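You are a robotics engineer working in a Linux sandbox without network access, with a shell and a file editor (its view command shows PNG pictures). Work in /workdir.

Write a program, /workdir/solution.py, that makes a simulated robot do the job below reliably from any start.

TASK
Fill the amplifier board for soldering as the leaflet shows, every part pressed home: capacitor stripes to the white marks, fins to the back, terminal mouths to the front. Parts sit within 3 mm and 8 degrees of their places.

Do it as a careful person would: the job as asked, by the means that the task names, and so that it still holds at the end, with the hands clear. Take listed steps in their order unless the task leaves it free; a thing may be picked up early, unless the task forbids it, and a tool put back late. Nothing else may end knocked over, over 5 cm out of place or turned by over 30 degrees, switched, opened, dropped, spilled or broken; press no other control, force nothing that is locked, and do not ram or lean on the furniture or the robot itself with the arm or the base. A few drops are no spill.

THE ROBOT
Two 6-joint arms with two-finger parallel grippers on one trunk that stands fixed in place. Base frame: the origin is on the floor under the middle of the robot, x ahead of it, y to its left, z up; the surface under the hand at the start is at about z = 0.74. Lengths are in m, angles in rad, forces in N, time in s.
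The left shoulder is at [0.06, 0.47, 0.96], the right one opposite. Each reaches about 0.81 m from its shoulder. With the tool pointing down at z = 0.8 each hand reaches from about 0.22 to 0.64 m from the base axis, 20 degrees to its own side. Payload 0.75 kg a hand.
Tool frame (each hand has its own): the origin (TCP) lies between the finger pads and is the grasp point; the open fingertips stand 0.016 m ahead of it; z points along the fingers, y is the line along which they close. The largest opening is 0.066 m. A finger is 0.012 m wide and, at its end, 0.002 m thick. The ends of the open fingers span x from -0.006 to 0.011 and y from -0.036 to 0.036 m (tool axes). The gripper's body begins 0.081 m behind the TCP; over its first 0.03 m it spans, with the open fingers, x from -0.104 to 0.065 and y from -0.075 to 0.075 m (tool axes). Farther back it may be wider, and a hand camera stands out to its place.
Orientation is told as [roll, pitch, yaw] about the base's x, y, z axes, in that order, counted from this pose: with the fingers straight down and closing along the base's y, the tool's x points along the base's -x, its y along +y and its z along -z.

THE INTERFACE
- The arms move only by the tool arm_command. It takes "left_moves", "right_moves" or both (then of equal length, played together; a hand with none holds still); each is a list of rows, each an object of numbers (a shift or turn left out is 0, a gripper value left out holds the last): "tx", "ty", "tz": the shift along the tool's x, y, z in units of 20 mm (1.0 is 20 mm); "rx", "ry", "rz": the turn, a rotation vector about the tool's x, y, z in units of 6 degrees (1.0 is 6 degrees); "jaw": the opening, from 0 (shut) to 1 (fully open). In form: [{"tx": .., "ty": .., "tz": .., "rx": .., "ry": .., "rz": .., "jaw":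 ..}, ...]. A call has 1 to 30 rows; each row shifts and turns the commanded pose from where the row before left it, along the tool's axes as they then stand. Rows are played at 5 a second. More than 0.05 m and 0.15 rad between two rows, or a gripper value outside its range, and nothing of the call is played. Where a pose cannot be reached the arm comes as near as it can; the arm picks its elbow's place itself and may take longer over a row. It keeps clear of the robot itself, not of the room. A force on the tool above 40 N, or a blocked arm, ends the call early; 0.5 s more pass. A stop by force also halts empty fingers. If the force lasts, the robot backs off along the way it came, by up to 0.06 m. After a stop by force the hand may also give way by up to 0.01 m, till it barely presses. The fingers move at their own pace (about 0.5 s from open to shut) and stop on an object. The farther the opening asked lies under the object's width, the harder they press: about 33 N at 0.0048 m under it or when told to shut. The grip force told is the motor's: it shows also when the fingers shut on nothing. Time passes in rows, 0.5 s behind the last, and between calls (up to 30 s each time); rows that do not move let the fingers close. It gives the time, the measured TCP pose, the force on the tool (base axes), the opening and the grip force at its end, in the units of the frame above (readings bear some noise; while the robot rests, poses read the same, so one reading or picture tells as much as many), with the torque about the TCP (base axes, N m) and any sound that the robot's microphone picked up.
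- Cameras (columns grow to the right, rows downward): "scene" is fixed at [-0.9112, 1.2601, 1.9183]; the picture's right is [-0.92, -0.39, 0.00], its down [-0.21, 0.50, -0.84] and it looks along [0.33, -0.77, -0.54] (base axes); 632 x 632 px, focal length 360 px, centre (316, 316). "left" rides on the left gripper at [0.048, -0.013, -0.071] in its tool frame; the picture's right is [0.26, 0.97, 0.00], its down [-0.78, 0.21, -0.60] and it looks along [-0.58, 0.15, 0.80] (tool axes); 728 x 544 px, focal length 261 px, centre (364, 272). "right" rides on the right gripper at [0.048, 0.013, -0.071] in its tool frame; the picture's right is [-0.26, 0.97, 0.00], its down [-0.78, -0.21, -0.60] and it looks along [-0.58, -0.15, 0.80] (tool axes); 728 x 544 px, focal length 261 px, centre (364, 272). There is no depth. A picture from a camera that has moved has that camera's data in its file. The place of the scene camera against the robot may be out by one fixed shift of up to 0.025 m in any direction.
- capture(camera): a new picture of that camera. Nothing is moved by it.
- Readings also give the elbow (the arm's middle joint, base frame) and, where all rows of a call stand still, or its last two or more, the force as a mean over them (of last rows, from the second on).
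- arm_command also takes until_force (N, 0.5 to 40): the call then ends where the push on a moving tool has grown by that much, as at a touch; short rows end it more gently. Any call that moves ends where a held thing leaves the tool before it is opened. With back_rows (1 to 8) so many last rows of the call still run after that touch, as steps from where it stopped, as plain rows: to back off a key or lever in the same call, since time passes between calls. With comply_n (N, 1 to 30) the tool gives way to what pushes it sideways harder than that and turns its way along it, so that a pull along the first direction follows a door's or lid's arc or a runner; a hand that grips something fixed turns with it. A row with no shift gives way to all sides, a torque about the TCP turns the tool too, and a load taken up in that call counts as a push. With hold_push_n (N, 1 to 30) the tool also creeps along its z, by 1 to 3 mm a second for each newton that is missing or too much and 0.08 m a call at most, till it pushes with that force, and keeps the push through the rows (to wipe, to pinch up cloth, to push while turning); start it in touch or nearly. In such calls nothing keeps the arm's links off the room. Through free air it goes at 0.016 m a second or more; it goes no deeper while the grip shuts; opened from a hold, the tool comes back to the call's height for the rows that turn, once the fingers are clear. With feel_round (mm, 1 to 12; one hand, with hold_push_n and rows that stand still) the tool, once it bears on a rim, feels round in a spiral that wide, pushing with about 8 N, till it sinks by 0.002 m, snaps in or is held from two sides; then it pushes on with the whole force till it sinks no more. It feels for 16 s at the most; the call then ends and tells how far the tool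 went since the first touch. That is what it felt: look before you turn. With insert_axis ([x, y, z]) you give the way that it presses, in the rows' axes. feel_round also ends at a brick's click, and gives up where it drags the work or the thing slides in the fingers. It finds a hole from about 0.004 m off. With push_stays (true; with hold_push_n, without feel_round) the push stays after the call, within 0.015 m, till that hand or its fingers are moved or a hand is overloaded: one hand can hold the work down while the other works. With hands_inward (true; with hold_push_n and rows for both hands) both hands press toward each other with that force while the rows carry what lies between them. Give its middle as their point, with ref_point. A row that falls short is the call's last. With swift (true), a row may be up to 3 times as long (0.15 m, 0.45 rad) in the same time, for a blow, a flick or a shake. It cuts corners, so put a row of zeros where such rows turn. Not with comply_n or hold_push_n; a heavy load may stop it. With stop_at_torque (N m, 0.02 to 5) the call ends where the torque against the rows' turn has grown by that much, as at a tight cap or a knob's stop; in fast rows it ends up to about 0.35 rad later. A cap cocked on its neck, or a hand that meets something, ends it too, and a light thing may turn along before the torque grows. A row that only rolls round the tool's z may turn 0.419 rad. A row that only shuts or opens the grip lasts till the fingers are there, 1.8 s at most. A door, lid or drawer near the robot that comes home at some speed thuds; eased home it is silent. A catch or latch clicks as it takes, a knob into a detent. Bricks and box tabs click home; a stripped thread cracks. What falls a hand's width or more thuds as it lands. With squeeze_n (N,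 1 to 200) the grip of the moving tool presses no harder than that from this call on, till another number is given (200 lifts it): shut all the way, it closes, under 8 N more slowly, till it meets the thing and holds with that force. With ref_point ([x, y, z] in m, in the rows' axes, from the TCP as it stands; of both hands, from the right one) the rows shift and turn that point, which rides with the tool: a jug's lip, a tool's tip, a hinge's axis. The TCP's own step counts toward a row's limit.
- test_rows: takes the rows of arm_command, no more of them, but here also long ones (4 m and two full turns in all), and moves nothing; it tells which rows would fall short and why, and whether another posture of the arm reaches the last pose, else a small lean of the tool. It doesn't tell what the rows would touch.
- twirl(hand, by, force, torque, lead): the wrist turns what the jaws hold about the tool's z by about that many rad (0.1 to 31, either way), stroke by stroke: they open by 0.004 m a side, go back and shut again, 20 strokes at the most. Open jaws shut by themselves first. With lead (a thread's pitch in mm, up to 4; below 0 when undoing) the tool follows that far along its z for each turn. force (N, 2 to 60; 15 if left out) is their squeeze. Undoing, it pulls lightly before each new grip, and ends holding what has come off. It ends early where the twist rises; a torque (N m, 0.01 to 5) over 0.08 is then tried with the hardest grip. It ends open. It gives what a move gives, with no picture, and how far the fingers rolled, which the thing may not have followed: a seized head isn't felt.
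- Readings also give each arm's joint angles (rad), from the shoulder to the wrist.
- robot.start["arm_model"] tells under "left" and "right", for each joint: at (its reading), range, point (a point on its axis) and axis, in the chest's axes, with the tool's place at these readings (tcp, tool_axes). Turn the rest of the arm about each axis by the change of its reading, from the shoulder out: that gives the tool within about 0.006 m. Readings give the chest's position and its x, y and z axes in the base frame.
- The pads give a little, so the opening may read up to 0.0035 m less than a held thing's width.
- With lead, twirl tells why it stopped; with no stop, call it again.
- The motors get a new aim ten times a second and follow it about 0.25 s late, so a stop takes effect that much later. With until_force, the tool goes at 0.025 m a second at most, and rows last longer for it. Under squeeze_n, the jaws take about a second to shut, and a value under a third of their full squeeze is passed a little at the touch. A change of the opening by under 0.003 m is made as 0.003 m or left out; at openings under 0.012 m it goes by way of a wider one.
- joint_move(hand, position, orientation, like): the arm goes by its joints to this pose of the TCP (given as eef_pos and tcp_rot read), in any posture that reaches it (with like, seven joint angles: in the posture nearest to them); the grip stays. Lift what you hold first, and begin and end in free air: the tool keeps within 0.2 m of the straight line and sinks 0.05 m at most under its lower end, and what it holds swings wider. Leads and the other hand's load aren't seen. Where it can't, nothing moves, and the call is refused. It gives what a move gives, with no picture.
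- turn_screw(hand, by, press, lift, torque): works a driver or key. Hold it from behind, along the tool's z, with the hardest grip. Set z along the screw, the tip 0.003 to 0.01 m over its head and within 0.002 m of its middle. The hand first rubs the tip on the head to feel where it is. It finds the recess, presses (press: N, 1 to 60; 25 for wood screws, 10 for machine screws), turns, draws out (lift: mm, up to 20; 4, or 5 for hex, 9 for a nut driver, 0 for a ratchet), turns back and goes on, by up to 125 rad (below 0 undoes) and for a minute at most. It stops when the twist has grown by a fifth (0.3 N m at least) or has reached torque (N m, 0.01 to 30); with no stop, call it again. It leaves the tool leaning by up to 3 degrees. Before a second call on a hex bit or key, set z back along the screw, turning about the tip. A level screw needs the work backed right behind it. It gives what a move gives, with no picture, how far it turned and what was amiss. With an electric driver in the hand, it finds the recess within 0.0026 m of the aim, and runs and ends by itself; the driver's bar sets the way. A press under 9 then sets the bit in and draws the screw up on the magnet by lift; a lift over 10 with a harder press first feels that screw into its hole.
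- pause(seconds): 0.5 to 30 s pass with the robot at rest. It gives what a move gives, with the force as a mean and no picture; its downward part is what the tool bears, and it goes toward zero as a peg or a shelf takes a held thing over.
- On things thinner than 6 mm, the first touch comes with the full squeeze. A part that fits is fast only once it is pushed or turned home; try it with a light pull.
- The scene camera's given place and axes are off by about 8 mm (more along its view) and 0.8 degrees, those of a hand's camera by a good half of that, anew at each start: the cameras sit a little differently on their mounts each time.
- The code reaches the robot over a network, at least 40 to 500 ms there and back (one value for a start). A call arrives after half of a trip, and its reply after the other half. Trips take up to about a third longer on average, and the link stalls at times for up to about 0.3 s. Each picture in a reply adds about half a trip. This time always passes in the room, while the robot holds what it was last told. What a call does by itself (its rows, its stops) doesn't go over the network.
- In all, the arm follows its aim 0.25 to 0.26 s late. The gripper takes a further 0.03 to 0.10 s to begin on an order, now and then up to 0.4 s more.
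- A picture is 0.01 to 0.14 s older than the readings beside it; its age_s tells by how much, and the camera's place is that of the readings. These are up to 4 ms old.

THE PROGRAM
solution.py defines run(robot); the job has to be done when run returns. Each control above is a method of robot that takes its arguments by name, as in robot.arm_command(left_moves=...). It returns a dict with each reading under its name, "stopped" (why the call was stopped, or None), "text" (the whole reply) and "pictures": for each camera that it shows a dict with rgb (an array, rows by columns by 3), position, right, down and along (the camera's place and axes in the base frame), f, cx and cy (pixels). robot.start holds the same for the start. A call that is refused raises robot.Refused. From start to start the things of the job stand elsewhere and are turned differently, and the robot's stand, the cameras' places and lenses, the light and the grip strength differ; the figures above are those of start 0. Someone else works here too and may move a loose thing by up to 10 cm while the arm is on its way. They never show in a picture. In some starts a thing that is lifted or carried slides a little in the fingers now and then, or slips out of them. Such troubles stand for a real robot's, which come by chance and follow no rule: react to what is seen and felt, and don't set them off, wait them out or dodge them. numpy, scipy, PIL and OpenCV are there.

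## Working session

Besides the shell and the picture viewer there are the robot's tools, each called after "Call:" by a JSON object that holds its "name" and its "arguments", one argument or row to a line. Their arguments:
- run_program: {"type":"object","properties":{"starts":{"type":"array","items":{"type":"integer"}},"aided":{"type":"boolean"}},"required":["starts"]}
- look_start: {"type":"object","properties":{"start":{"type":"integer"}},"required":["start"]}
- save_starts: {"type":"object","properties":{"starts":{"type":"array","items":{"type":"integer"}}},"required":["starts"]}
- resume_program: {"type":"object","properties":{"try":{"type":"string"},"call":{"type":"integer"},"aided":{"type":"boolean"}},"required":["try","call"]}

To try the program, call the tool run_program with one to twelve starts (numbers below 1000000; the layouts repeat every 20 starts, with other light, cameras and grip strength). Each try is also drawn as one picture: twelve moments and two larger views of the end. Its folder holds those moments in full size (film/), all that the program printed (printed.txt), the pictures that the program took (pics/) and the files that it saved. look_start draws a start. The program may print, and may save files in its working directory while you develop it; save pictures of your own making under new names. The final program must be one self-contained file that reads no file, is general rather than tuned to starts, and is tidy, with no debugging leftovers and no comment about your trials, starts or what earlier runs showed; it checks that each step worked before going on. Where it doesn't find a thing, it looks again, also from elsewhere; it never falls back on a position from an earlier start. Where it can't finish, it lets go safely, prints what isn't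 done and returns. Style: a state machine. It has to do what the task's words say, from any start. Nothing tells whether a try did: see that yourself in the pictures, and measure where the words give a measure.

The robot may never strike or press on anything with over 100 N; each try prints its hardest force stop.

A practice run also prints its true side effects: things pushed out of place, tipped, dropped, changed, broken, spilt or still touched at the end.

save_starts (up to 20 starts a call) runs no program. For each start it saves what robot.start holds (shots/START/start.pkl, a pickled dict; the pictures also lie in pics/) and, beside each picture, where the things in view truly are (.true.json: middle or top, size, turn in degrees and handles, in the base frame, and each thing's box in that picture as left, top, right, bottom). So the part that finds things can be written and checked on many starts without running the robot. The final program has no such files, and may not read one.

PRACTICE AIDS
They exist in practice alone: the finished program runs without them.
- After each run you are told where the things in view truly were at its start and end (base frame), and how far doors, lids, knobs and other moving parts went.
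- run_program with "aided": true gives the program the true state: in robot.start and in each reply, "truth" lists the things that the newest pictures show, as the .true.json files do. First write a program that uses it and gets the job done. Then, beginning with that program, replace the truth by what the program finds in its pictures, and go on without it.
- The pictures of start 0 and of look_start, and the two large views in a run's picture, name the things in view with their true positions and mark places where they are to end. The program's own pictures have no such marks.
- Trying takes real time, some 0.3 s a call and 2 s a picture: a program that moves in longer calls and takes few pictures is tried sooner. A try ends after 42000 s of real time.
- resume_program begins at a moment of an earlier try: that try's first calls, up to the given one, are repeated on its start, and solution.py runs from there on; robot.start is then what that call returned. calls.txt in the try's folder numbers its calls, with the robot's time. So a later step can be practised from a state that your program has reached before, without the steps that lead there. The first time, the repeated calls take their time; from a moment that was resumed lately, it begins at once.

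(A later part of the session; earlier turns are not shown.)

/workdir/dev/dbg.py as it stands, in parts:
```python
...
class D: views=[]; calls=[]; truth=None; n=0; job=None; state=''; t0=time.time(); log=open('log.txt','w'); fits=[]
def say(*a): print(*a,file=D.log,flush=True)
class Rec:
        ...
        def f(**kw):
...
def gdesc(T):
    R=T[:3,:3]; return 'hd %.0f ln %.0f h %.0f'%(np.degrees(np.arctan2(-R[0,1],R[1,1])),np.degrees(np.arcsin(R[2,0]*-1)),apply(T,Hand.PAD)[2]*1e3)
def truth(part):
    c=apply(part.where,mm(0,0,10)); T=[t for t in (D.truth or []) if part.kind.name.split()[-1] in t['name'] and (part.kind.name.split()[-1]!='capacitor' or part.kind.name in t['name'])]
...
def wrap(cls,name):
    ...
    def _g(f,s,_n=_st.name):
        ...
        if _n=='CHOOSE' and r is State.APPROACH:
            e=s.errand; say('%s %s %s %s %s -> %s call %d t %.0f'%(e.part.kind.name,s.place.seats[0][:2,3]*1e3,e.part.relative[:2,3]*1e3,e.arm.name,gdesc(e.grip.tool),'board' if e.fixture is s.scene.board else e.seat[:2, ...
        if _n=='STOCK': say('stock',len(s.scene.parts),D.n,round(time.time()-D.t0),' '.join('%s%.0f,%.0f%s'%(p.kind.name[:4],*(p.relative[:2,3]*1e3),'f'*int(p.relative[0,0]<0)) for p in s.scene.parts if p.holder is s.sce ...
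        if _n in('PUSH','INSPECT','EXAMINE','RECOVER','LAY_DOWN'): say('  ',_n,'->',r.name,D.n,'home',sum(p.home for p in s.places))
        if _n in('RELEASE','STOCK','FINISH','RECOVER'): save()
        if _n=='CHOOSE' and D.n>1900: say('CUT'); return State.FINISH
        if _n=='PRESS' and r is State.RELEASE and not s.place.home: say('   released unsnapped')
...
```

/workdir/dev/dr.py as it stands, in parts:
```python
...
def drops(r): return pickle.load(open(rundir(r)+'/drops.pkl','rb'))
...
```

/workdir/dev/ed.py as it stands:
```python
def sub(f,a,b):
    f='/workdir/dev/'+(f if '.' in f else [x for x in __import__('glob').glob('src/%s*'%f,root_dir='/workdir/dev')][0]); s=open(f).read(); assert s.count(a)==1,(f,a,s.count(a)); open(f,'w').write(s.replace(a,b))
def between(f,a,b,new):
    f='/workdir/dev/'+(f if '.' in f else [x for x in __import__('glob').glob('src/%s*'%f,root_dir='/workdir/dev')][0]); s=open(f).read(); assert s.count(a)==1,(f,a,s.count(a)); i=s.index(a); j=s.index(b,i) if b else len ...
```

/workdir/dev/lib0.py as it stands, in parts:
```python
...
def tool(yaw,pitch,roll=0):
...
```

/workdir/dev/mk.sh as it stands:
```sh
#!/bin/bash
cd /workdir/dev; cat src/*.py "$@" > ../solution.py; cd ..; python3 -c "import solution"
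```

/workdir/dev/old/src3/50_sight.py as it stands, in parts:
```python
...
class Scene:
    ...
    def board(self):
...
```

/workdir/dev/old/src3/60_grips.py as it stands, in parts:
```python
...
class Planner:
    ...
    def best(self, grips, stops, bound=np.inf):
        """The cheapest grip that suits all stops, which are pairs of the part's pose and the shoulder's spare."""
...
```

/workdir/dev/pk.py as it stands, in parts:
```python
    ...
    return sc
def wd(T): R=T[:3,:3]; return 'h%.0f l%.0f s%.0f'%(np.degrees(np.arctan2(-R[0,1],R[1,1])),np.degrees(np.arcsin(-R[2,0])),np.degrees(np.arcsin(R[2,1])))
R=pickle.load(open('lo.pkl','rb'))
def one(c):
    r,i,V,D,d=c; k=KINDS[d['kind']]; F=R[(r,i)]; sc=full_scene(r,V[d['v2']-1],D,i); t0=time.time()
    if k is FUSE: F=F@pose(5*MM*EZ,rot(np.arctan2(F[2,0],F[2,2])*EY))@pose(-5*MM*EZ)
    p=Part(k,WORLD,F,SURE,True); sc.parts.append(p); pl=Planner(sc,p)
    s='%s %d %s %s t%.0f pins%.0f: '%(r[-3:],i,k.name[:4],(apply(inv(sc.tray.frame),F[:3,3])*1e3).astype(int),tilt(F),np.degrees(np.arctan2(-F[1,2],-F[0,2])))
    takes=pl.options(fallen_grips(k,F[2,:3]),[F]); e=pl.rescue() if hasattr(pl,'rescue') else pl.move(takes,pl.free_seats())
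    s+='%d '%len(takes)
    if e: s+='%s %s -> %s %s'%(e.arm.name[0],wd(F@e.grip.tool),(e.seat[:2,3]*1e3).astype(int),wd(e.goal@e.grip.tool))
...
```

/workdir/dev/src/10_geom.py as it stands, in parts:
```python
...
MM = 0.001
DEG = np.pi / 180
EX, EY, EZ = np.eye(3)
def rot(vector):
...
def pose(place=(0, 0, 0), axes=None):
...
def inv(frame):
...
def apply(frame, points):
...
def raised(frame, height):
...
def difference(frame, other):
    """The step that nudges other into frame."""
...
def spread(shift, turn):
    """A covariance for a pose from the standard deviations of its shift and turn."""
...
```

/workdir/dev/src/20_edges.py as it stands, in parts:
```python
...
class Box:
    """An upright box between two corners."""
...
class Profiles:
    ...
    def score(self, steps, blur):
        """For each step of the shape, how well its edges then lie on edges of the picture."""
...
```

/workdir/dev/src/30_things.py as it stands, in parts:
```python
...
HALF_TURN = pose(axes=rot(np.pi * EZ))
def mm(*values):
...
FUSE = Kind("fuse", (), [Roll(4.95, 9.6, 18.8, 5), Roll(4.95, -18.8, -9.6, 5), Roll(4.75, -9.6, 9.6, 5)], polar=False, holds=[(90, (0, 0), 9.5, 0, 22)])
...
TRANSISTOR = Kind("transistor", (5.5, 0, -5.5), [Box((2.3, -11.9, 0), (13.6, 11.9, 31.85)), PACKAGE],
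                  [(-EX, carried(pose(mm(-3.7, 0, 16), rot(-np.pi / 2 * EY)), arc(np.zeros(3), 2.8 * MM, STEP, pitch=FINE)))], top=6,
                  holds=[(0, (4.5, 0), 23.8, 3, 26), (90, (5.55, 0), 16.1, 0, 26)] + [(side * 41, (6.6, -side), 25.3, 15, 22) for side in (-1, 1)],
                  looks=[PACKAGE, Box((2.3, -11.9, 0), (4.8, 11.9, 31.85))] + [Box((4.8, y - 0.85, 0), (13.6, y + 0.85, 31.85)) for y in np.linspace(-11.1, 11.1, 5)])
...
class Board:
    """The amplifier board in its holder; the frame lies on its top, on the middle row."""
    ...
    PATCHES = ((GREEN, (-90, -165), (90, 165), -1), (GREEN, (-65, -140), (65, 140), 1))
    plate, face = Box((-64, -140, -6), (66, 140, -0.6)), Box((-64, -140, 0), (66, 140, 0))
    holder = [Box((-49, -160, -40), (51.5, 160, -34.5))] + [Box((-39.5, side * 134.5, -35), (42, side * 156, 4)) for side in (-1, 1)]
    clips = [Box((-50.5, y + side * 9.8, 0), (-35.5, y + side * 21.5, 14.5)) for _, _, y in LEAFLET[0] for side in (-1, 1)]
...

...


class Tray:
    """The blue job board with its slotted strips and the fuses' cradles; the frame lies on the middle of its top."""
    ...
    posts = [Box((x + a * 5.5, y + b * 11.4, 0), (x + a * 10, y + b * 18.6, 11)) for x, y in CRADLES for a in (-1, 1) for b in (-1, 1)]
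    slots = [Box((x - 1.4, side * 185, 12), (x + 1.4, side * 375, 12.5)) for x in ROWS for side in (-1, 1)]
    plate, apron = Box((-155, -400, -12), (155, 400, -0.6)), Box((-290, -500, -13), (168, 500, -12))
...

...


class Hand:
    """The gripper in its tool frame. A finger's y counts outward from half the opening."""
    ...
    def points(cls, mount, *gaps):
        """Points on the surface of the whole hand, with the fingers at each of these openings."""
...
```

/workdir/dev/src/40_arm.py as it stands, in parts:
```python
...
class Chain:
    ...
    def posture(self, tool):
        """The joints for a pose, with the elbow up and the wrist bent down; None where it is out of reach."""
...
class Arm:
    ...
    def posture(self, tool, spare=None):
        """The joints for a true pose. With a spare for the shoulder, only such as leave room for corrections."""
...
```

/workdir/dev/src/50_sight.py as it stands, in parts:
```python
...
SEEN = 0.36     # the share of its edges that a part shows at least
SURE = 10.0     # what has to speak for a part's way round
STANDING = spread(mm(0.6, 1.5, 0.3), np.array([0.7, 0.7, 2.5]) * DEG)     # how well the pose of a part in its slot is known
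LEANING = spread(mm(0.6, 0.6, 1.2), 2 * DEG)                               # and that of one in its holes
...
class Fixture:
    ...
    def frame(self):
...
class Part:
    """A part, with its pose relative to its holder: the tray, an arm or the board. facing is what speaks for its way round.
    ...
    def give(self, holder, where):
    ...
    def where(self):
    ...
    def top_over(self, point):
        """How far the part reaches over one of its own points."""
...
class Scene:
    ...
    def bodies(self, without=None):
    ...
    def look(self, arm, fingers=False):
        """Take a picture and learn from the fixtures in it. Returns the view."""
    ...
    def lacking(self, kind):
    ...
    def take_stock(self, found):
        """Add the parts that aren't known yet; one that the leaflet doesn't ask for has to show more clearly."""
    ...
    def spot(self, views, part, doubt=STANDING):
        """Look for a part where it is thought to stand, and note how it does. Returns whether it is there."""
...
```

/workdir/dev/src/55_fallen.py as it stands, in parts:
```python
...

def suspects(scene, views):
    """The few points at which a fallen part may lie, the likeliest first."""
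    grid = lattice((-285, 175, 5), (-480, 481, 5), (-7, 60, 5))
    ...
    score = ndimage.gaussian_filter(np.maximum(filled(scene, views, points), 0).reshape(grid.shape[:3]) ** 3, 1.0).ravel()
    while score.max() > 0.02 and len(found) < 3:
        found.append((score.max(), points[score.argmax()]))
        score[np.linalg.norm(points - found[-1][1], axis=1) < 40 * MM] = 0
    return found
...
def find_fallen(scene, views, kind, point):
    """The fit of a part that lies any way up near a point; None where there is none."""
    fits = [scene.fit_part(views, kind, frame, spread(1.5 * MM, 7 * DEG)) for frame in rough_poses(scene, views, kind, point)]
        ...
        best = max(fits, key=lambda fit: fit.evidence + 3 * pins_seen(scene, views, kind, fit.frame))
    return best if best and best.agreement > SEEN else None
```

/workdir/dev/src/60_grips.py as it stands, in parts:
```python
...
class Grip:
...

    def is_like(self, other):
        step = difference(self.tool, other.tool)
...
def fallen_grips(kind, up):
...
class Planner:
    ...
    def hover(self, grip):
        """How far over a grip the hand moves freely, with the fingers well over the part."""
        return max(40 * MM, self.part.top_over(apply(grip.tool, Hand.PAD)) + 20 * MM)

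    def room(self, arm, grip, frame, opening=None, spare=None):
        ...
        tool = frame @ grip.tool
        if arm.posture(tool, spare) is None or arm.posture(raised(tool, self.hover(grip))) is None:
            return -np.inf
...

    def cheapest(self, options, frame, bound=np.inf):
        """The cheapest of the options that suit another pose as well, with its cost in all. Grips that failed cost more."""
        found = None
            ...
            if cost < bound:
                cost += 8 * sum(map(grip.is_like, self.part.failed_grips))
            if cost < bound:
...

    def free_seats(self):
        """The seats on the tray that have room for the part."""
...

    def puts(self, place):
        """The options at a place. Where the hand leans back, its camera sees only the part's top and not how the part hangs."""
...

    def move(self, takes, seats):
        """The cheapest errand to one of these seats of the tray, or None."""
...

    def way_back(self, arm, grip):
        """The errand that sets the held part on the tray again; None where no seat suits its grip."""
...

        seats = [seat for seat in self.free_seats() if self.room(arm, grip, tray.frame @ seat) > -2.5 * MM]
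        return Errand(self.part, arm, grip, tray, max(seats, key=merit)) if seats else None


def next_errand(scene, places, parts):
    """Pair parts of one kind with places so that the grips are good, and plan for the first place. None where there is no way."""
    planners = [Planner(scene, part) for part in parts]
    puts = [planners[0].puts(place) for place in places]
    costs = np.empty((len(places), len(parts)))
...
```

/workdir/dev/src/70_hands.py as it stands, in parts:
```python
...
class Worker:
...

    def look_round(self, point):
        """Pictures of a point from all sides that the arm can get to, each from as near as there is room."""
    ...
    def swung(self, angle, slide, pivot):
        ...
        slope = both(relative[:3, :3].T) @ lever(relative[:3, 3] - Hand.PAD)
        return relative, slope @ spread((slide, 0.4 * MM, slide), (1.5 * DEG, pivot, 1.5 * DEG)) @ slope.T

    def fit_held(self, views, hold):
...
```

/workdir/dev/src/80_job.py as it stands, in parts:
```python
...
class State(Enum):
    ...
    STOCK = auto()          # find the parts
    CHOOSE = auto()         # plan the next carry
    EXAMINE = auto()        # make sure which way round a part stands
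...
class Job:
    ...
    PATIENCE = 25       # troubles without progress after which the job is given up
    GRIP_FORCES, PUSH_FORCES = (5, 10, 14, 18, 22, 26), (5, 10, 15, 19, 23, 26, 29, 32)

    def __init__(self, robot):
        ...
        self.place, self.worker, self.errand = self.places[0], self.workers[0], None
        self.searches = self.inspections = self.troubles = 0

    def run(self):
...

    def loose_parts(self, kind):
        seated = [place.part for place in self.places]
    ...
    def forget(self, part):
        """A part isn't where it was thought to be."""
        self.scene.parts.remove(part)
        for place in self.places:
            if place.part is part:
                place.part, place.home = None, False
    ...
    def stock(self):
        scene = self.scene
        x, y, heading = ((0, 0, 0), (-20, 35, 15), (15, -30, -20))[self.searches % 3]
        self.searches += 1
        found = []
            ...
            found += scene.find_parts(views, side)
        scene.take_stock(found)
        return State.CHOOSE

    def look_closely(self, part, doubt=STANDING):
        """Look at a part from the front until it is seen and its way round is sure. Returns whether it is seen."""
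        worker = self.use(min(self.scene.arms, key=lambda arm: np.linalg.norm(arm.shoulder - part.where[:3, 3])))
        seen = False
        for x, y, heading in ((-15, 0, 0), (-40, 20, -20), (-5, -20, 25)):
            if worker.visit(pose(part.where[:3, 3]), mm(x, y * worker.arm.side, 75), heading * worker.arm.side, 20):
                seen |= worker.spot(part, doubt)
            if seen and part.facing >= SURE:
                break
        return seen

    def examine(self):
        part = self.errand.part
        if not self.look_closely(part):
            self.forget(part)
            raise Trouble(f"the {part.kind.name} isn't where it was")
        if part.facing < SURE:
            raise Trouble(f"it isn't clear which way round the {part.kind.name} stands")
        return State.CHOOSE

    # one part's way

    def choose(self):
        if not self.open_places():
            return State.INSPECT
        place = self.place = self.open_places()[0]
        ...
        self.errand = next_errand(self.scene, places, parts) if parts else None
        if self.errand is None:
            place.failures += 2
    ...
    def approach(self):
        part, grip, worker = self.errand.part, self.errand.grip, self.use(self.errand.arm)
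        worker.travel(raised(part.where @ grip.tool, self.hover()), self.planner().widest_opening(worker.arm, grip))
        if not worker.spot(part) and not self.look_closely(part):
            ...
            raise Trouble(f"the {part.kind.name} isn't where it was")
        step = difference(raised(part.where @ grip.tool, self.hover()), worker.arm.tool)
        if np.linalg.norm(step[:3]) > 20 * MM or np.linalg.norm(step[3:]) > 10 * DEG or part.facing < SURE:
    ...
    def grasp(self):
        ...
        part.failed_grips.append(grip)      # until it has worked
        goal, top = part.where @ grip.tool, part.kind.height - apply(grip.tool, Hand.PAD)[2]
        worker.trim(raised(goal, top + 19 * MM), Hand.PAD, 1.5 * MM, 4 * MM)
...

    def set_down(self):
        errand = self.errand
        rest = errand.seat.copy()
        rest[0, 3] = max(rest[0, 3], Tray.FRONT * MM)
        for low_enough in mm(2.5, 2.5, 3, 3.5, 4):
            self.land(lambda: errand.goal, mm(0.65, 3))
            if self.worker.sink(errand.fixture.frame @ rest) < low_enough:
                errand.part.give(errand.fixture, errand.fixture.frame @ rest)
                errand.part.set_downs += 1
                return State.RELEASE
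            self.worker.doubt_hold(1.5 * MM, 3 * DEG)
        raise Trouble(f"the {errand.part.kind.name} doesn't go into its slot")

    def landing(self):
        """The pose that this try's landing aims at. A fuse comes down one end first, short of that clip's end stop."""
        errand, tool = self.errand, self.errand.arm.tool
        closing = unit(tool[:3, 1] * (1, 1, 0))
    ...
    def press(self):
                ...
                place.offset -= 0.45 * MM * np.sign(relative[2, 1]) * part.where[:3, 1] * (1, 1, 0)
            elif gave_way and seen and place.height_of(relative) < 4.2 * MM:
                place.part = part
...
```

```bash
cd /workdir/dev && cat > e1.py <<'EOF'
from ed import *
between('60','    def free_seats(self):','    def puts(self, place):','''    def free(self, seats):
        """Those of the tray's seats that have room for the part."""
        tray, others = self.scene.tray.frame, self.scene.bodies(self.part)
        return [seat for seat in seats if clearance(apply(tray @ seat, self.part.kind.skin), others) > 12 * MM]

    def free_seats(self):
        kind = self.part.kind
        spots = [mm(x, y, Tray.CRADLE_SEAT) for x, y in Tray.CRADLES] if kind is FUSE else Tray.spots
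        seats = [pose(spot) @ turn for spot in spots for turn in (np.eye(4), HALF_TURN)]
        return self.free(seats + [pose(mm(Tray.LEDGE, y, 0)) for y in (0, -40, 40) if kind is TRANSISTOR])

    def free_beds(self, grip):
        """The poses in which the part can be laid along a slot with this grip; first those in the middle row, from which it can't roll far."""
        kind, notch = self.part.kind, (10 if self.part.kind.round else 90) * DEG
        roll = notch * np.rint(np.arctan2(grip.tool[1, 2], grip.tool[0, 2]) / notch)
        lying = pose(axes=rot(90 * DEG * EY) @ rot(-roll * EZ)) @ pose(-kind.middle)
        lying = raised(lying, -apply(lying, kind.skin)[:, 2].min())
        spots = sorted(Tray.spots, key=lambda spot: 3 * abs(spot[0]) - abs(spot[1]))
        return self.free([pose(spot, rot(side * 90 * DEG * EZ)) @ lying for spot in spots for side in (-1, 1) if kind is not FUSE])

''')
between('60','    def move(self, takes, seats):','    def way_back(','')
sub('60','''        seats = [seat for seat in self.free_seats() if self.room(arm, grip, tray.frame @ seat) > -2.5 * MM]
        return Errand(self.part, arm, grip, tray, max(seats, key=merit)) if seats else None
''','''        for seats in (self.free_seats(), self.free_beds(grip)):
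            seats = [seat for seat in seats if self.room(arm, grip, tray.frame @ seat) > -2.5 * MM]
            if seats:
                return Errand(self.part, arm, grip, tray, max(seats, key=merit))
        return None


class Rescuer(Planner):
    """Plans for a fallen part. Where the hand can't turn it upright at once, it is first laid in a bed from which it can."""
    NEEDED = -0.5 * MM

    def __init__(self, scene, part):
        super().__init__(scene, part)
        self.shadow = [(scene.board.frame, [Board.shadow])]      # nothing can be lifted from there
        self.obstacles += self.shadow

    def takes(self, frame, righting):
        grips = fallen_grips(self.part.kind, frame[2, :3])
        return self.options([grip for grip in grips if not righting or grip.from_above(np.eye(4))], [frame])

    def move(self, takes, seats):
        """The cheapest errand to one of these seats, or None, and its cost."""
        errand, bound, tray = None, np.inf, self.scene.tray
        for seat in seats:
            take, bound = self.cheapest([take for take in takes if take[2].from_above(seat)], tray.frame @ seat, bound)
            errand = Errand(self.part, take[1], take[2], tray, seat) if take else errand
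        return errand, bound

    def plan(self):
        part, seats = self.part, self.free_seats()
        if clearance(apply(part.where, part.kind.skin), self.shadow) < -2 * MM:
            return None
        errand, bound = self.move(self.takes(part.where, True), seats)
        self.dbg=[round(bound) if errand else None]
        if errand and bound < 90: return errand
        takes = self.takes(part.where, False)
        takes = sorted(takes, key=lambda take: take[0] + 8 * sum(map(take[2].is_like, part.failed_grips)))
        ways = [self.move([take], [bed]) for take in takes[:20] for bed in self.free_beds(take[2])]
        tried = []
        for way, first in sorted((way for way in ways if way[0]), key=lambda way: way[1]):
            if any(np.allclose(way.seat[:3, 2:], seat[:3, 2:]) for seat in tried): continue
            tried.append(way.seat)
            second = self.move(self.takes(way.goal, True), seats)[1]
            self.dbg.append('%d,%d,%d:%.0f+%.0f'%(*way.seat[:2,3]*1e3,way.seat[1,2]*1.1,first,second))
            if second + first / 2 < bound:
                errand, bound = way, second + first / 2
        return errand
''')
sub('60','''    def is_like(self, other):''','''    def from_above(self, frame):
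        """Whether the fingers point well downward when the part has this pose."""
        return frame[2, :3] @ self.tool[:3, 2] < -0.45

    def is_like(self, other):''')
sub('30','''    plate, face = Box((-64, -140, -6), (66, 140, -0.6)), Box((-64, -140, 0), (66, 140, 0))
''','''    plate, face, shadow = (Box((-64, -140, low), (66, 140, high)) for low, high in ((-6, -0.6), (0, 0), (-40, -6)))
''')
sub('30','''    slots = [Box(''','''    spots = [mm(x, side * y, 12.5) for x in ROWS for side in (-1, 1) for y in range(205, 356, 25)]
    slots = [Box(''')
sub('pk.py','''pl=Planner(sc,p)''','pl=Rescuer(sc,p); pl.dbg=[]')
sub('pk.py','''takes=pl.options(fallen_grips(k,F[2,:3]),[F]); e=pl.rescue() if hasattr(pl,'rescue') else pl.move(takes,pl.free_seats())
    s+='%d '%len(takes)''','''e=pl.plan(); takes=e or pl.takes(F,False); s+=str(pl.dbg if len(sys.argv)>2 else pl.dbg[:1]).replace("'",'').replace(', ',' ')''')
EOF
./py e1.py && ./mk.sh && cat py && time ./py pk.py 4 "[(200,0),(200,1),(201,1),(202,2),(203,2),(210,1),(211,1),(212,2),(213,3),(214,1)]"
```

```text
#!/bin/bash
cd /workdir/dev; PYTHONPATH=/workdir/dev:$PYTHONPATH OMP_NUM_THREADS=1 OPENBLAS_NUM_THREADS=1 exec python3 "$@"
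210 1 rela [ 109 -171    5] t55 pins14: [None] 2s
211 1 term [ -23 -120   46] t91 pins-161: [None -75,-195,-1:22+22 -75,-220,-1:22+22 -75,-239,1:23+22 -75,-214,1:23+22]r h-161 l-11 s-0 -> [ -75 -239] h-89 l-12 s0 4s
214 1 rela [  26 -206    6] t90 pins174: [None -75,-192,-1:15+23 -75,-217,-1:15+23 0,-242,-1:15+23 0,-267,-1:15+23 0,-292,-1:15+23 0,-317,1:16+25 0,-292,1:16+36 0,-267,1:16+inf -75,-242,1:16+23 -75,-217,1:16+23 75,-317,1:32+inf 75,-292,1:37+inf]r h174 l-12 s-0 -> [ -75 -242] h-90 l-12 s0 9s
213 3 resi [62 72 46] t90 pins-6: [18]l h174 l-36 s1 -> [  0 330] h-90 l54 s0 1s
[1 0 2 1]
real	0m13.494s
user	0m17.321s
sys	0m0.139s
```

```bash
cd /workdir/dev && cat > e1.py <<'EOF'
from ed import *
between('60','    def takes(self, frame, righting):','\n\ndef next_errand(','''    def plan(self):
        part = self.part
        if part.set_downs > 6 or clearance(apply(part.where, part.kind.skin), self.shadow) < -2 * MM:
            return None
        return self.righting(part.where, 60) or self.bedding() or self.righting(part.where, np.inf)

    def righting(self, frame, bound):
        """The cheapest errand under a bound that takes the part in this pose and stands it in a seat, or None."""
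        errand, tray = None, self.scene.tray
        takes = self.options([grip for grip in fallen_grips(self.part.kind, frame[2, :3]) if grip.tool[2, 2] < -0.45], [frame])
        for seat in self.free_seats():
            take, bound = self.cheapest(takes, tray.frame @ seat, bound)
            errand = Errand(self.part, take[1], take[2], tray, seat) if take else errand
        return errand

    def bedding(self):
        part, tray = self.part, self.scene.tray
        takes = self.options(fallen_grips(part.kind, part.where[2, :3]), [part.where])
        for _, arm, grip, _ in sorted(takes, key=lambda take: take[0] + self.distrust(take[2]))[:60:6]:
            for bed in self.free_beds(grip):
                if self.cost(arm, grip, tray.frame @ bed) < 30 and self.righting(tray.frame @ bed, 45):
                    return Errand(part, arm, grip, tray, bed)
        return None
''')
between('60','    def from_above(','    def is_like(','')
sub('60','''cost += 8 * sum(map(grip.is_like, self.part.failed_grips))''','cost += self.distrust(grip)')
sub('60','''    def cheapest(self, options, frame, bound=np.inf):
        """The cheapest of the options that suit another pose as well, with its cost in all. Grips that failed cost more."""''','''    def distrust(self, grip):
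        """What a grip costs more because grips like it have failed."""
        return 8 * sum(map(grip.is_like, self.part.failed_grips))

    def cheapest(self, options, frame, bound=np.inf):
        """The cheapest of the options that suit another pose as well, with its cost in all."""''')
sub('pk.py','''takes=e or pl.takes(F,False); s+=str(pl.dbg if len(sys.argv)>2 else pl.dbg[:1]).replace("'",'').replace(', ',' ')''','takes=e or pl.options(fallen_grips(k,F[2,:3]),[F])')
EOF
./py e1.py && ./mk.sh && time ./py pk.py 3
```

```text
210 1 rela [ 109 -171    5] t55 pins14:  2s
210 5 tran [ 75 -17  18] t139 pins-167:  0s
210 7 big  [ 66 127  15] t91 pins153:  8s
212 3 resi [  98 -163    4] t90 pins-57:  0s
212 5 tran [ 52 169  17] t90 pins176:  1s
212 6 tran [ 77 -58  13] t90 pins-177:  0s
214 7 tran [ 97 -99   2] t89 pins179:  0s
215 8 big  [167 112   7] t90 pins91:  1s
217 2 tran [102 241  13] t90 pins-179:  1s
216 2 coil [ -35 -195   20] t179 pins-167:  40s
210 3 slim [ -35 -136   50] t99 pins-155: r h23 l2 s13 -> [   0 -343] h-90 l12 s0 9s
210 4 medi [ 30 181   8] t91 pins170: l h170 l-11 s11 -> [  0 370] h90 l-12 s-0 9s
210 6 tran [ 109 -237   13] t91 pins-125: r h-125 l-41 s1 -> [   0 -339] h90 l-42 s-0 1s
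211 1 term [ -23 -120   46] t91 pins-161: r h-161 l-11 s-0 -> [ -75 -220] h91 l-12 s-0 2s
211 2 resi [ -56 -199   12] t107 pins-173: r h7 l-11 s-1 -> [   0 -292] h-89 l6 s0 2s
211 4 medi [ 27 221  32] t180 pins-128: l h-28 l6 s0 -> [-75 370] h91 l-84 s-0 19s
211 5 tran [ 98 248  17] t90 pins150: l h-30 l28 s-35 -> [  0 370] h-89 l36 s0 1s
211 7 big  [ 79 163  14] t91 pins-169: l h11 l35 s-10 -> [  0 375] h-89 l36 s0 5s
212 1 rela [  28 -180    6] t90 pins123: r h-147 l-25 s-0 -> [   0 -292] h179 l-24 s0 1s
213 1 rela [  41 -305    6] t90 pins99: r h9 l7 s-0 -> [   0 -292] h0 l6 s0 2s
213 5 medi [  31 -348   32] t180 pins-94: r h50 l0 s0 -> [ -75 -370] h-90 l-90 s0 19s
213 6 medi [-62 199  24] t123 pins-167: l h13 l-3 s1 -> [  0 370] h-90 l30 s0 13s
213 7 tran [ 114 -152   13] t90 pins-138: r h-138 l-42 s1 -> [   0 -339] h90 l-42 s-0 1s
214 0 term [ -48 -170   10] t70 pins-152: r h-139 l-30 s-30 -> [ -75 -220] h90 l-12 s-0 2s
214 1 rela [  26 -206    6] t90 pins174: r h174 l-12 s-0 -> [   0 -292] h90 l-12 s-0 2s
214 2 rect [  8 178  28] t143 pins83: l h-92 l18 s-4 -> [-75 365] h-90 l72 s0 2s
214 4 medi [ 36 183   8] t91 pins-118: l h-118 l-5 s13 -> [  0 370] h90 l-6 s-0 7s
214 5 medi [  60 -164    8] t91 pins172: r h-9 l23 s8 -> [   0 -339] h-90 l24 s0 7s
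214 9 big  [ 80 161  14] t90 pins-167: l h14 l35 s-12 -> [  0 375] h-90 l36 s0 5s
215 1 rela [  39 -305   12] t91 pins59: r h-31 l1 s1 -> [   0 -292] h0 l30 s-0 2s
215 7 tran [  93 -208   13] t91 pins-178: r h-178 l-29 s-0 -> [   0 -339] h90 l-30 s0 1s
216 1 term [ -39 -243    6] t91 pins-129: r h-129 l-11 s0 -> [   0 -295] h90 l-12 s-0 2s
217 3 tran [ 105 -151   13] t91 pins-179: r h1 l35 s-0 -> [   0 -339] h-90 l36 s0 1s
217 5 big  [100 118  14] t90 pins168: l h-12 l35 s-12 -> [  0 375] h-90 l36 s0 4s
[ 9  1 24 25]
real	2m2.153s
user	3m43.559s
sys	0m0.175s
```

```bash
cd /workdir/dev && cat > e1.py <<'EOF'
from ed import *
sub('60','''        takes = self.options(fallen_grips(part.kind, part.where[2, :3]), [part.where])
''','''        takes = self.options([grip for grip in fallen_grips(part.kind, part.where[2, :3]) if abs(grip.tool[2, 2]) < 0.82], [part.where])
''')
sub('60','''        if arm.posture(tool, spare) is None or arm.posture(raised''','''        if tool[2, 2] > -0.35 or arm.posture(tool, spare) is None or arm.posture(raised''')
# suspects
sub('55','''        found.append((score.max(), points[score.argmax()]))
        score[np.linalg.norm(points - found[-1][1], axis=1) < 40 * MM] = 0''','''        found.append(points[score.argmax()])
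        score[np.linalg.norm(points - found[-1], axis=1) < 40 * MM] = 0''')
sub('55','''def suspects(scene, views):
    """The few points at which a fallen part may lie, the likeliest first."""''','''def suspects(scene, views, least):
    """The few points at which the space is at least so strange, the strangest first."""''')
sub('55','score.max() > 0.02 and','score.max() > least and')
sub('55','''    """The fit of a part that lies any way up near a point; None where there is none."""''','''    """The pose of a part that lies any way up near a point; None where there is none."""''')
sub('55','''    return best if best and best.agreement > SEEN else None
''','''    if best is None or best.agreement < SEEN:
        return None
    roll = np.arctan2(best.frame[2, 0], best.frame[2, 2]) * (kind is FUSE)        # any side of a fuse can be its top
    return best.frame @ pose(kind.middle, rot(roll * EY)) @ pose(-kind.middle)
''')
sub('70','''        return relative, slope @ spread((slide, 0.4 * MM, slide), (1.5 * DEG, pivot, 1.5 * DEG)) @ slope.T
''','''        rolled = self.held.fallen * spread(0.4 * MM, np.array([2, 2, 8 if self.held.kind.round else 2]) * DEG)
        return relative, slope @ spread((slide, 0.4 * MM, slide), (1.5 * DEG, pivot, 1.5 * DEG)) @ slope.T + rolled
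''')
sub('80','''    CHOOSE = auto()         # plan''','''    SEARCH = auto()         # find a part that has fallen
    CHOOSE = auto()         # plan''')
sub('80','''        self.searches = self.inspections = self.troubles = 0
''','''        self.missing = []       # the parts that are still to be searched for, as their kinds and their last known places
        self.stocktakes = self.inspections = self.troubles = 0
''')
sub('80','''[self.searches % 3]
        self.searches += 1''','''[self.stocktakes % 3]
        self.stocktakes += 1''')
sub('80','''        self.scene.parts.remove(part)
        for place''','''        self.scene.parts.remove(part)
        self.missing.append((part.kind, part.where[:3, 3]))
        for place''')
sub('80','''    def loose_parts(self, kind):''','''    def arms_from(self, point):
        """Both arms, the one nearer to a point first."""
        return sorted(self.scene.arms, key=lambda arm: np.linalg.norm(arm.shoulder - point))

    def loose_parts(self, kind):''')
sub('80','''self.use(min(self.scene.arms, key=lambda arm: np.linalg.norm(arm.shoulder - part.where[:3, 3])))''','self.use(self.arms_from(part.where[:3, 3])[0])')
sub('80','''        scene.take_stock(found)
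        return State.CHOOSE
''','''        scene.take_stock(found)
        if self.stocktakes > 1 and scene.lacking(self.place.kind) > 0:
            self.missing.append((self.place.kind, self.worker.arm.tool[:3, 3]))
        return State.CHOOSE

    def search(self):
        """Look the tray over, one half after the other, and go round whatever doesn't belong there."""
        scene, (kind, last_seen), views, checked = self.scene, self.missing.pop(), [], []
        for arm, least in zip(self.arms_from(last_seen), (0.1, 0.03)):
            views += self.use(arm).look_over_tray()
            for point in suspects(scene, views, least):
                if all(np.linalg.norm(point - other) > 10 * MM for other in checked):
                    checked.append(point)
                    where = find_fallen(scene, self.use(self.arms_from(point)[0]).look_round(point), kind, point)
                    if where is not None:
                        self.adopt(kind, where)
                        return State.CHOOSE
        return State.CHOOSE

    def adopt(self, kind, where):
        """Note a part that was found again. It has fallen, unless it stands in its holes."""
        scene = self.scene
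        free = (place for place in self.places if place.kind is kind and place.part is None)
        place = next((place for place in free if place.height_of(inv(scene.board.frame) @ where) < self.STARTED), None)
        scene.parts.append(Part(kind, scene.board if place else scene.tray, where, SURE, fallen=place is None))
        if place:
            place.part = scene.parts[-1]
''')
sub('80','place.height_of(relative) < 4.2 * MM','place.height_of(relative) < self.STARTED')
sub('80','''    GRIP_FORCES, PUSH''','''    STARTED = 4.2 * MM  # a part that stands no higher over its seat has its pins in the holes
    GRIP_FORCES, PUSH''')
between('80','''        if not self.open_places():
            return State.INSPECT''','''        if self.errand is None:''','''        if self.missing:
            return State.SEARCH
        if not self.open_places():
            return State.INSPECT
        place = self.place = self.open_places()[0]
        if place.part:
            return State.PUSH
        parts = self.loose_parts(place.kind)
        places = [other for other in self.open_places() if other.kind is place.kind and other.part is None]
        rescues = (Rescuer(self.scene, part).plan() for part in parts if part.fallen)
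        self.errand = next(filter(None, rescues), None) or next_errand(self.scene, places, [part for part in parts if not part.fallen])
''')
sub('60','''    planners = [Planner(scene, part) for part in parts]
''','''    if not parts:
        return None
    planners = [Planner(scene, part) for part in parts]
''')
between('80','''        worker.travel(raised(part.where @ grip.tool, self.hover()), self.planner().widest''','''        step = difference(raised(part.where''','''        planned = apply(part.where, part.kind.middle)
        worker.travel(raised(part.where @ grip.tool, self.hover()), self.planner().widest_opening(worker.arm, grip))
        seen = worker.spot(part, LEANING if part.fallen else STANDING) or self.look_closely(part)
        if not seen or part.fallen and np.linalg.norm(apply(part.where, part.kind.middle) - planned) > 3 * MM:      # it may have rolled on
            self.forget(part)
            raise Trouble(f"the {part.kind.name} isn't where it was")
''')
sub('80','part.kind.height - apply(grip.tool, Hand.PAD)[2]','part.top_over(apply(grip.tool, Hand.PAD))')
between('80','''    def set_down(self):''','''    def landing(self):''','''    def set_down(self):
        errand, part = self.errand, self.errand.part
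        rest, lying = errand.seat.copy(), errand.seat[2, 2] < 0.5
        rest[0, 3] = max(rest[0, 3], Tray.FRONT * MM)
        for low_enough in mm(2.5, 2.5, 3, 3.5, 4):
            self.land(lambda: errand.goal, mm(0.8, 0.8) if lying else mm(0.65, 3))
            if self.worker.sink(errand.fixture.frame @ rest) < low_enough:
                part.give(errand.fixture, errand.fixture.frame @ rest)
                part.set_downs += 1
                if part.fallen and not lying:
                    part.fallen, part.facing, part.set_downs = False, 0.0, 0
                return State.RELEASE
            self.worker.doubt_hold(1.5 * MM, 3 * DEG)
        raise Trouble(f"the {part.kind.name} doesn't go into its slot")

''')
sub('70','''    def look_round(self, point):''','''    def look_over_tray(self):
        """Pictures of all that lies on this arm's half of the tray, behind the board and on the bench in front."""
        side = self.arm.side
        lookouts = ((-230, 320, 130, 0, 0), (-120, 340, 130, 10, 0), (-10, 340, 130, 10, 10), (60, 260, 130, -10, 25), (-50, 230, 130, -20, 0),
                    (-150, 190, 130, 0, 0), (-230, 120, 130, -10, 0), (-140, 70, 130, -10, 0), (-30, 110, 160, -20, 10), (20, 20, 160, -30, 25),
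                    (70, 190, 140, -75, 15))
        return [self.look() for x, y, z, heading, lean in lookouts if self.visit(self.scene.tray.frame, mm(x, side * y, z), side * heading, lean)]

    def look_round(self, point):''')
sub('dbg.py',"if _n in('PUSH','INSPECT',","if _n in('SEARCH','PUSH','INSPECT',")
sub('dbg.py',"if _n in('RELEASE','STOCK','FINISH','RECOVER')","if _n in('RELEASE','STOCK','FINISH','RECOVER','SEARCH')")
sub('dbg.py',"D.n>1900","D.n>globals().get('CUT',1900)")
sub('dbg.py',"e.arm.name,gdesc(e.grip.tool),'board' if e.fixture is s.scene.board else e.seat[:2,3]*1e3,","e.arm.name,'FALLEN '+wd(e.part.where@e.grip.tool)+' / '+wd(e.goal@e.grip.tool)+' bed'*int(e.seat[2,2]<.5) if e.part.fallen else gdesc(e.grip.tool),'board' if e.fixture is s.scene.board else e.seat[:2,3]*1e3,")
sub('dbg.py',"def truth(part):","""def wd(T): R=T[:3,:3]; return 'h%.0f l%.0f s%.0f'%(np.degrees(np.arctan2(-R[0,1],R[1,1])),np.degrees(np.arcsin(-R[2,0])),np.degrees(np.arcsin(R[2,1])))
_ff=find_fallen
def find_fallen(scene,views,kind,point):
    F=_ff(scene,views,kind,point); T=inv(scene.tray.frame)
    say('   find',kind.name,apply(T,point)*1e3,'v%d-%d'%(len(D.views)-len(views),len(D.views)-1),None if F is None else (apply(T@F,kind.middle)*1e3,round(np.degrees(np.arccos(F[2,2]))),max(D.fits)),truth(Part(kind,scene.tray,pose(point))))
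    return F
def truth(part):""")
EOF
./py e1.py && cat > hook_drop.py <<'EOF'
CUT=3200; D.rng=None; D.drops=[]
@wrap(Job,'carry')
def _(f,s):
    if D.rng is None: D.rng=np.random.default_rng(int(abs(s.scene.robot.start['left_eef_pos'][0]*1e4+s.scene.robot.start['right_eef_pos'][1]*1e7))+int(s.scene.robot.start['pictures']['left']['rgb'].sum()))
    w=s.worker; arm=w.arm; part=w.held
    if len(D.drops)>=5 or s.place in D.drops or s.errand.fixture is not s.scene.board or D.rng.random()>0.25: return f(s)
    play=arm.play; D.drops.append(s.place)
    def cut(aims,opening=None,still=0):
        k=int(min(len(aims)-1,D.rng.integers(0,5)))
        if k: play(aims[:k])
        play(aims[k:k+2],arm.gap+8*MM,still=3); say('  DROP',part.kind.name,'row',k,'of',len(aims),'at',apply(inv(s.scene.tray.frame)@arm.tool,Hand.PAD)*1e3)
        return True
    arm.play=cut
    try: w.travel(raised(s.errand.goal@inv(part.relative),s.hover()))
    finally: del arm.play
    w.rise(0.02); arm.play([],0,still=2); s.check_grip()
@wrap(Job,'choose')
def _(f,s):
    return State.FINISH if len(D.drops)>=5 and D.drops[-1] not in s.open_places() else f(s)
EOF
./mk.sh && ./py pk.py 3 "[(211,4),(213,5),(214,2),(216,2)]" && ./mk.sh dbg.py hook_drop.py && sed -n 1,12p hook.py; cat lg2.py
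```

```text
214 2 rect [  8 178  28] t143 pins83:  1s
211 4 medi [ 27 221  32] t180 pins-128: l h-38 l36 s0 -> [  0 370] h91 l-54 s-0 8s
213 5 medi [  31 -348   32] t180 pins-94: r h100 l-36 s-0 -> [   0 -370] h90 l54 s-0 8s
216 2 coil [ -35 -195   20] t179 pins-167: r h8 l37 s0 -> [   0 -315] h-90 l-54 s0 9s
[0 1 3]
LIMIT=2
@wrap(Worker,'slide')
def _(f,s,way):
    out=[]; p=s.arm.press; g=D.job.errand.goal; B=np.array([way,np.cross(EZ,way),EZ])
    def rec(*a):
        r=p(*a); out.append('%.1f,%.1f,%.1f(%d)'%(*(B@(apply(s.held.where,5*MM*EZ)-apply(g,5*MM*EZ))*1e3),s.arm.force[2])); return r
    out.append('%.1f,%.1f,%.1f(%d)'%(*(B@(apply(s.held.where,5*MM*EZ)-apply(g,5*MM*EZ))*1e3),s.arm.force[2]))
    s.arm.press=rec
    try: f(s,way)
    finally: del s.arm.press; say('     slide tilt %.1f'%(abs(s.held.where[2,1])/DEG),*out)
@wrap(Job,'choose')
def _(f,s):
import re,sys,glob
# compact log: run, regex of errands
def lines(r):
    for l in open('/workdir/runs/%s/log.txt'%r):
        yield re.sub(r' \]',']',re.sub(r'\[ ','[',re.sub(' +',' ',l.rstrip())))
def short(l):
    m=re.match(r' (\w+) v(\d+) .*mv (\S+) fit (\S*) (\[.*?\]) (\[.*?\]) gap (\S+) ?(\(\[(\S+), (\S+)\], (\S+), (\S+), (\S+)\))?',l)
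    if m:
        t='' if not m[8] else ' T %d,%d y%d t%s z%d'%(float(m[9])*1e3+.5,round(float(m[10])*1e3),float(m[11]),m[12],float(m[13])*1e3+.5)
        return ' %s%s %s %s%s%s'%(m[1][:3],m[2],max(m[4].split('/')),m[5],m[6],t)
    return l[:150]
if __name__=='__main__':
    on=False; skip=sys.argv[3] if len(sys.argv)>3 else 'appro|grasp v|carry|RECOVER ->'
    for l in lines(sys.argv[1]):
        if re.match('[a-z]',l): on=re.search(sys.argv[2],l) is not None
        if on and not re.match(' ?(%s)'%skip,l): print(short(l))
```

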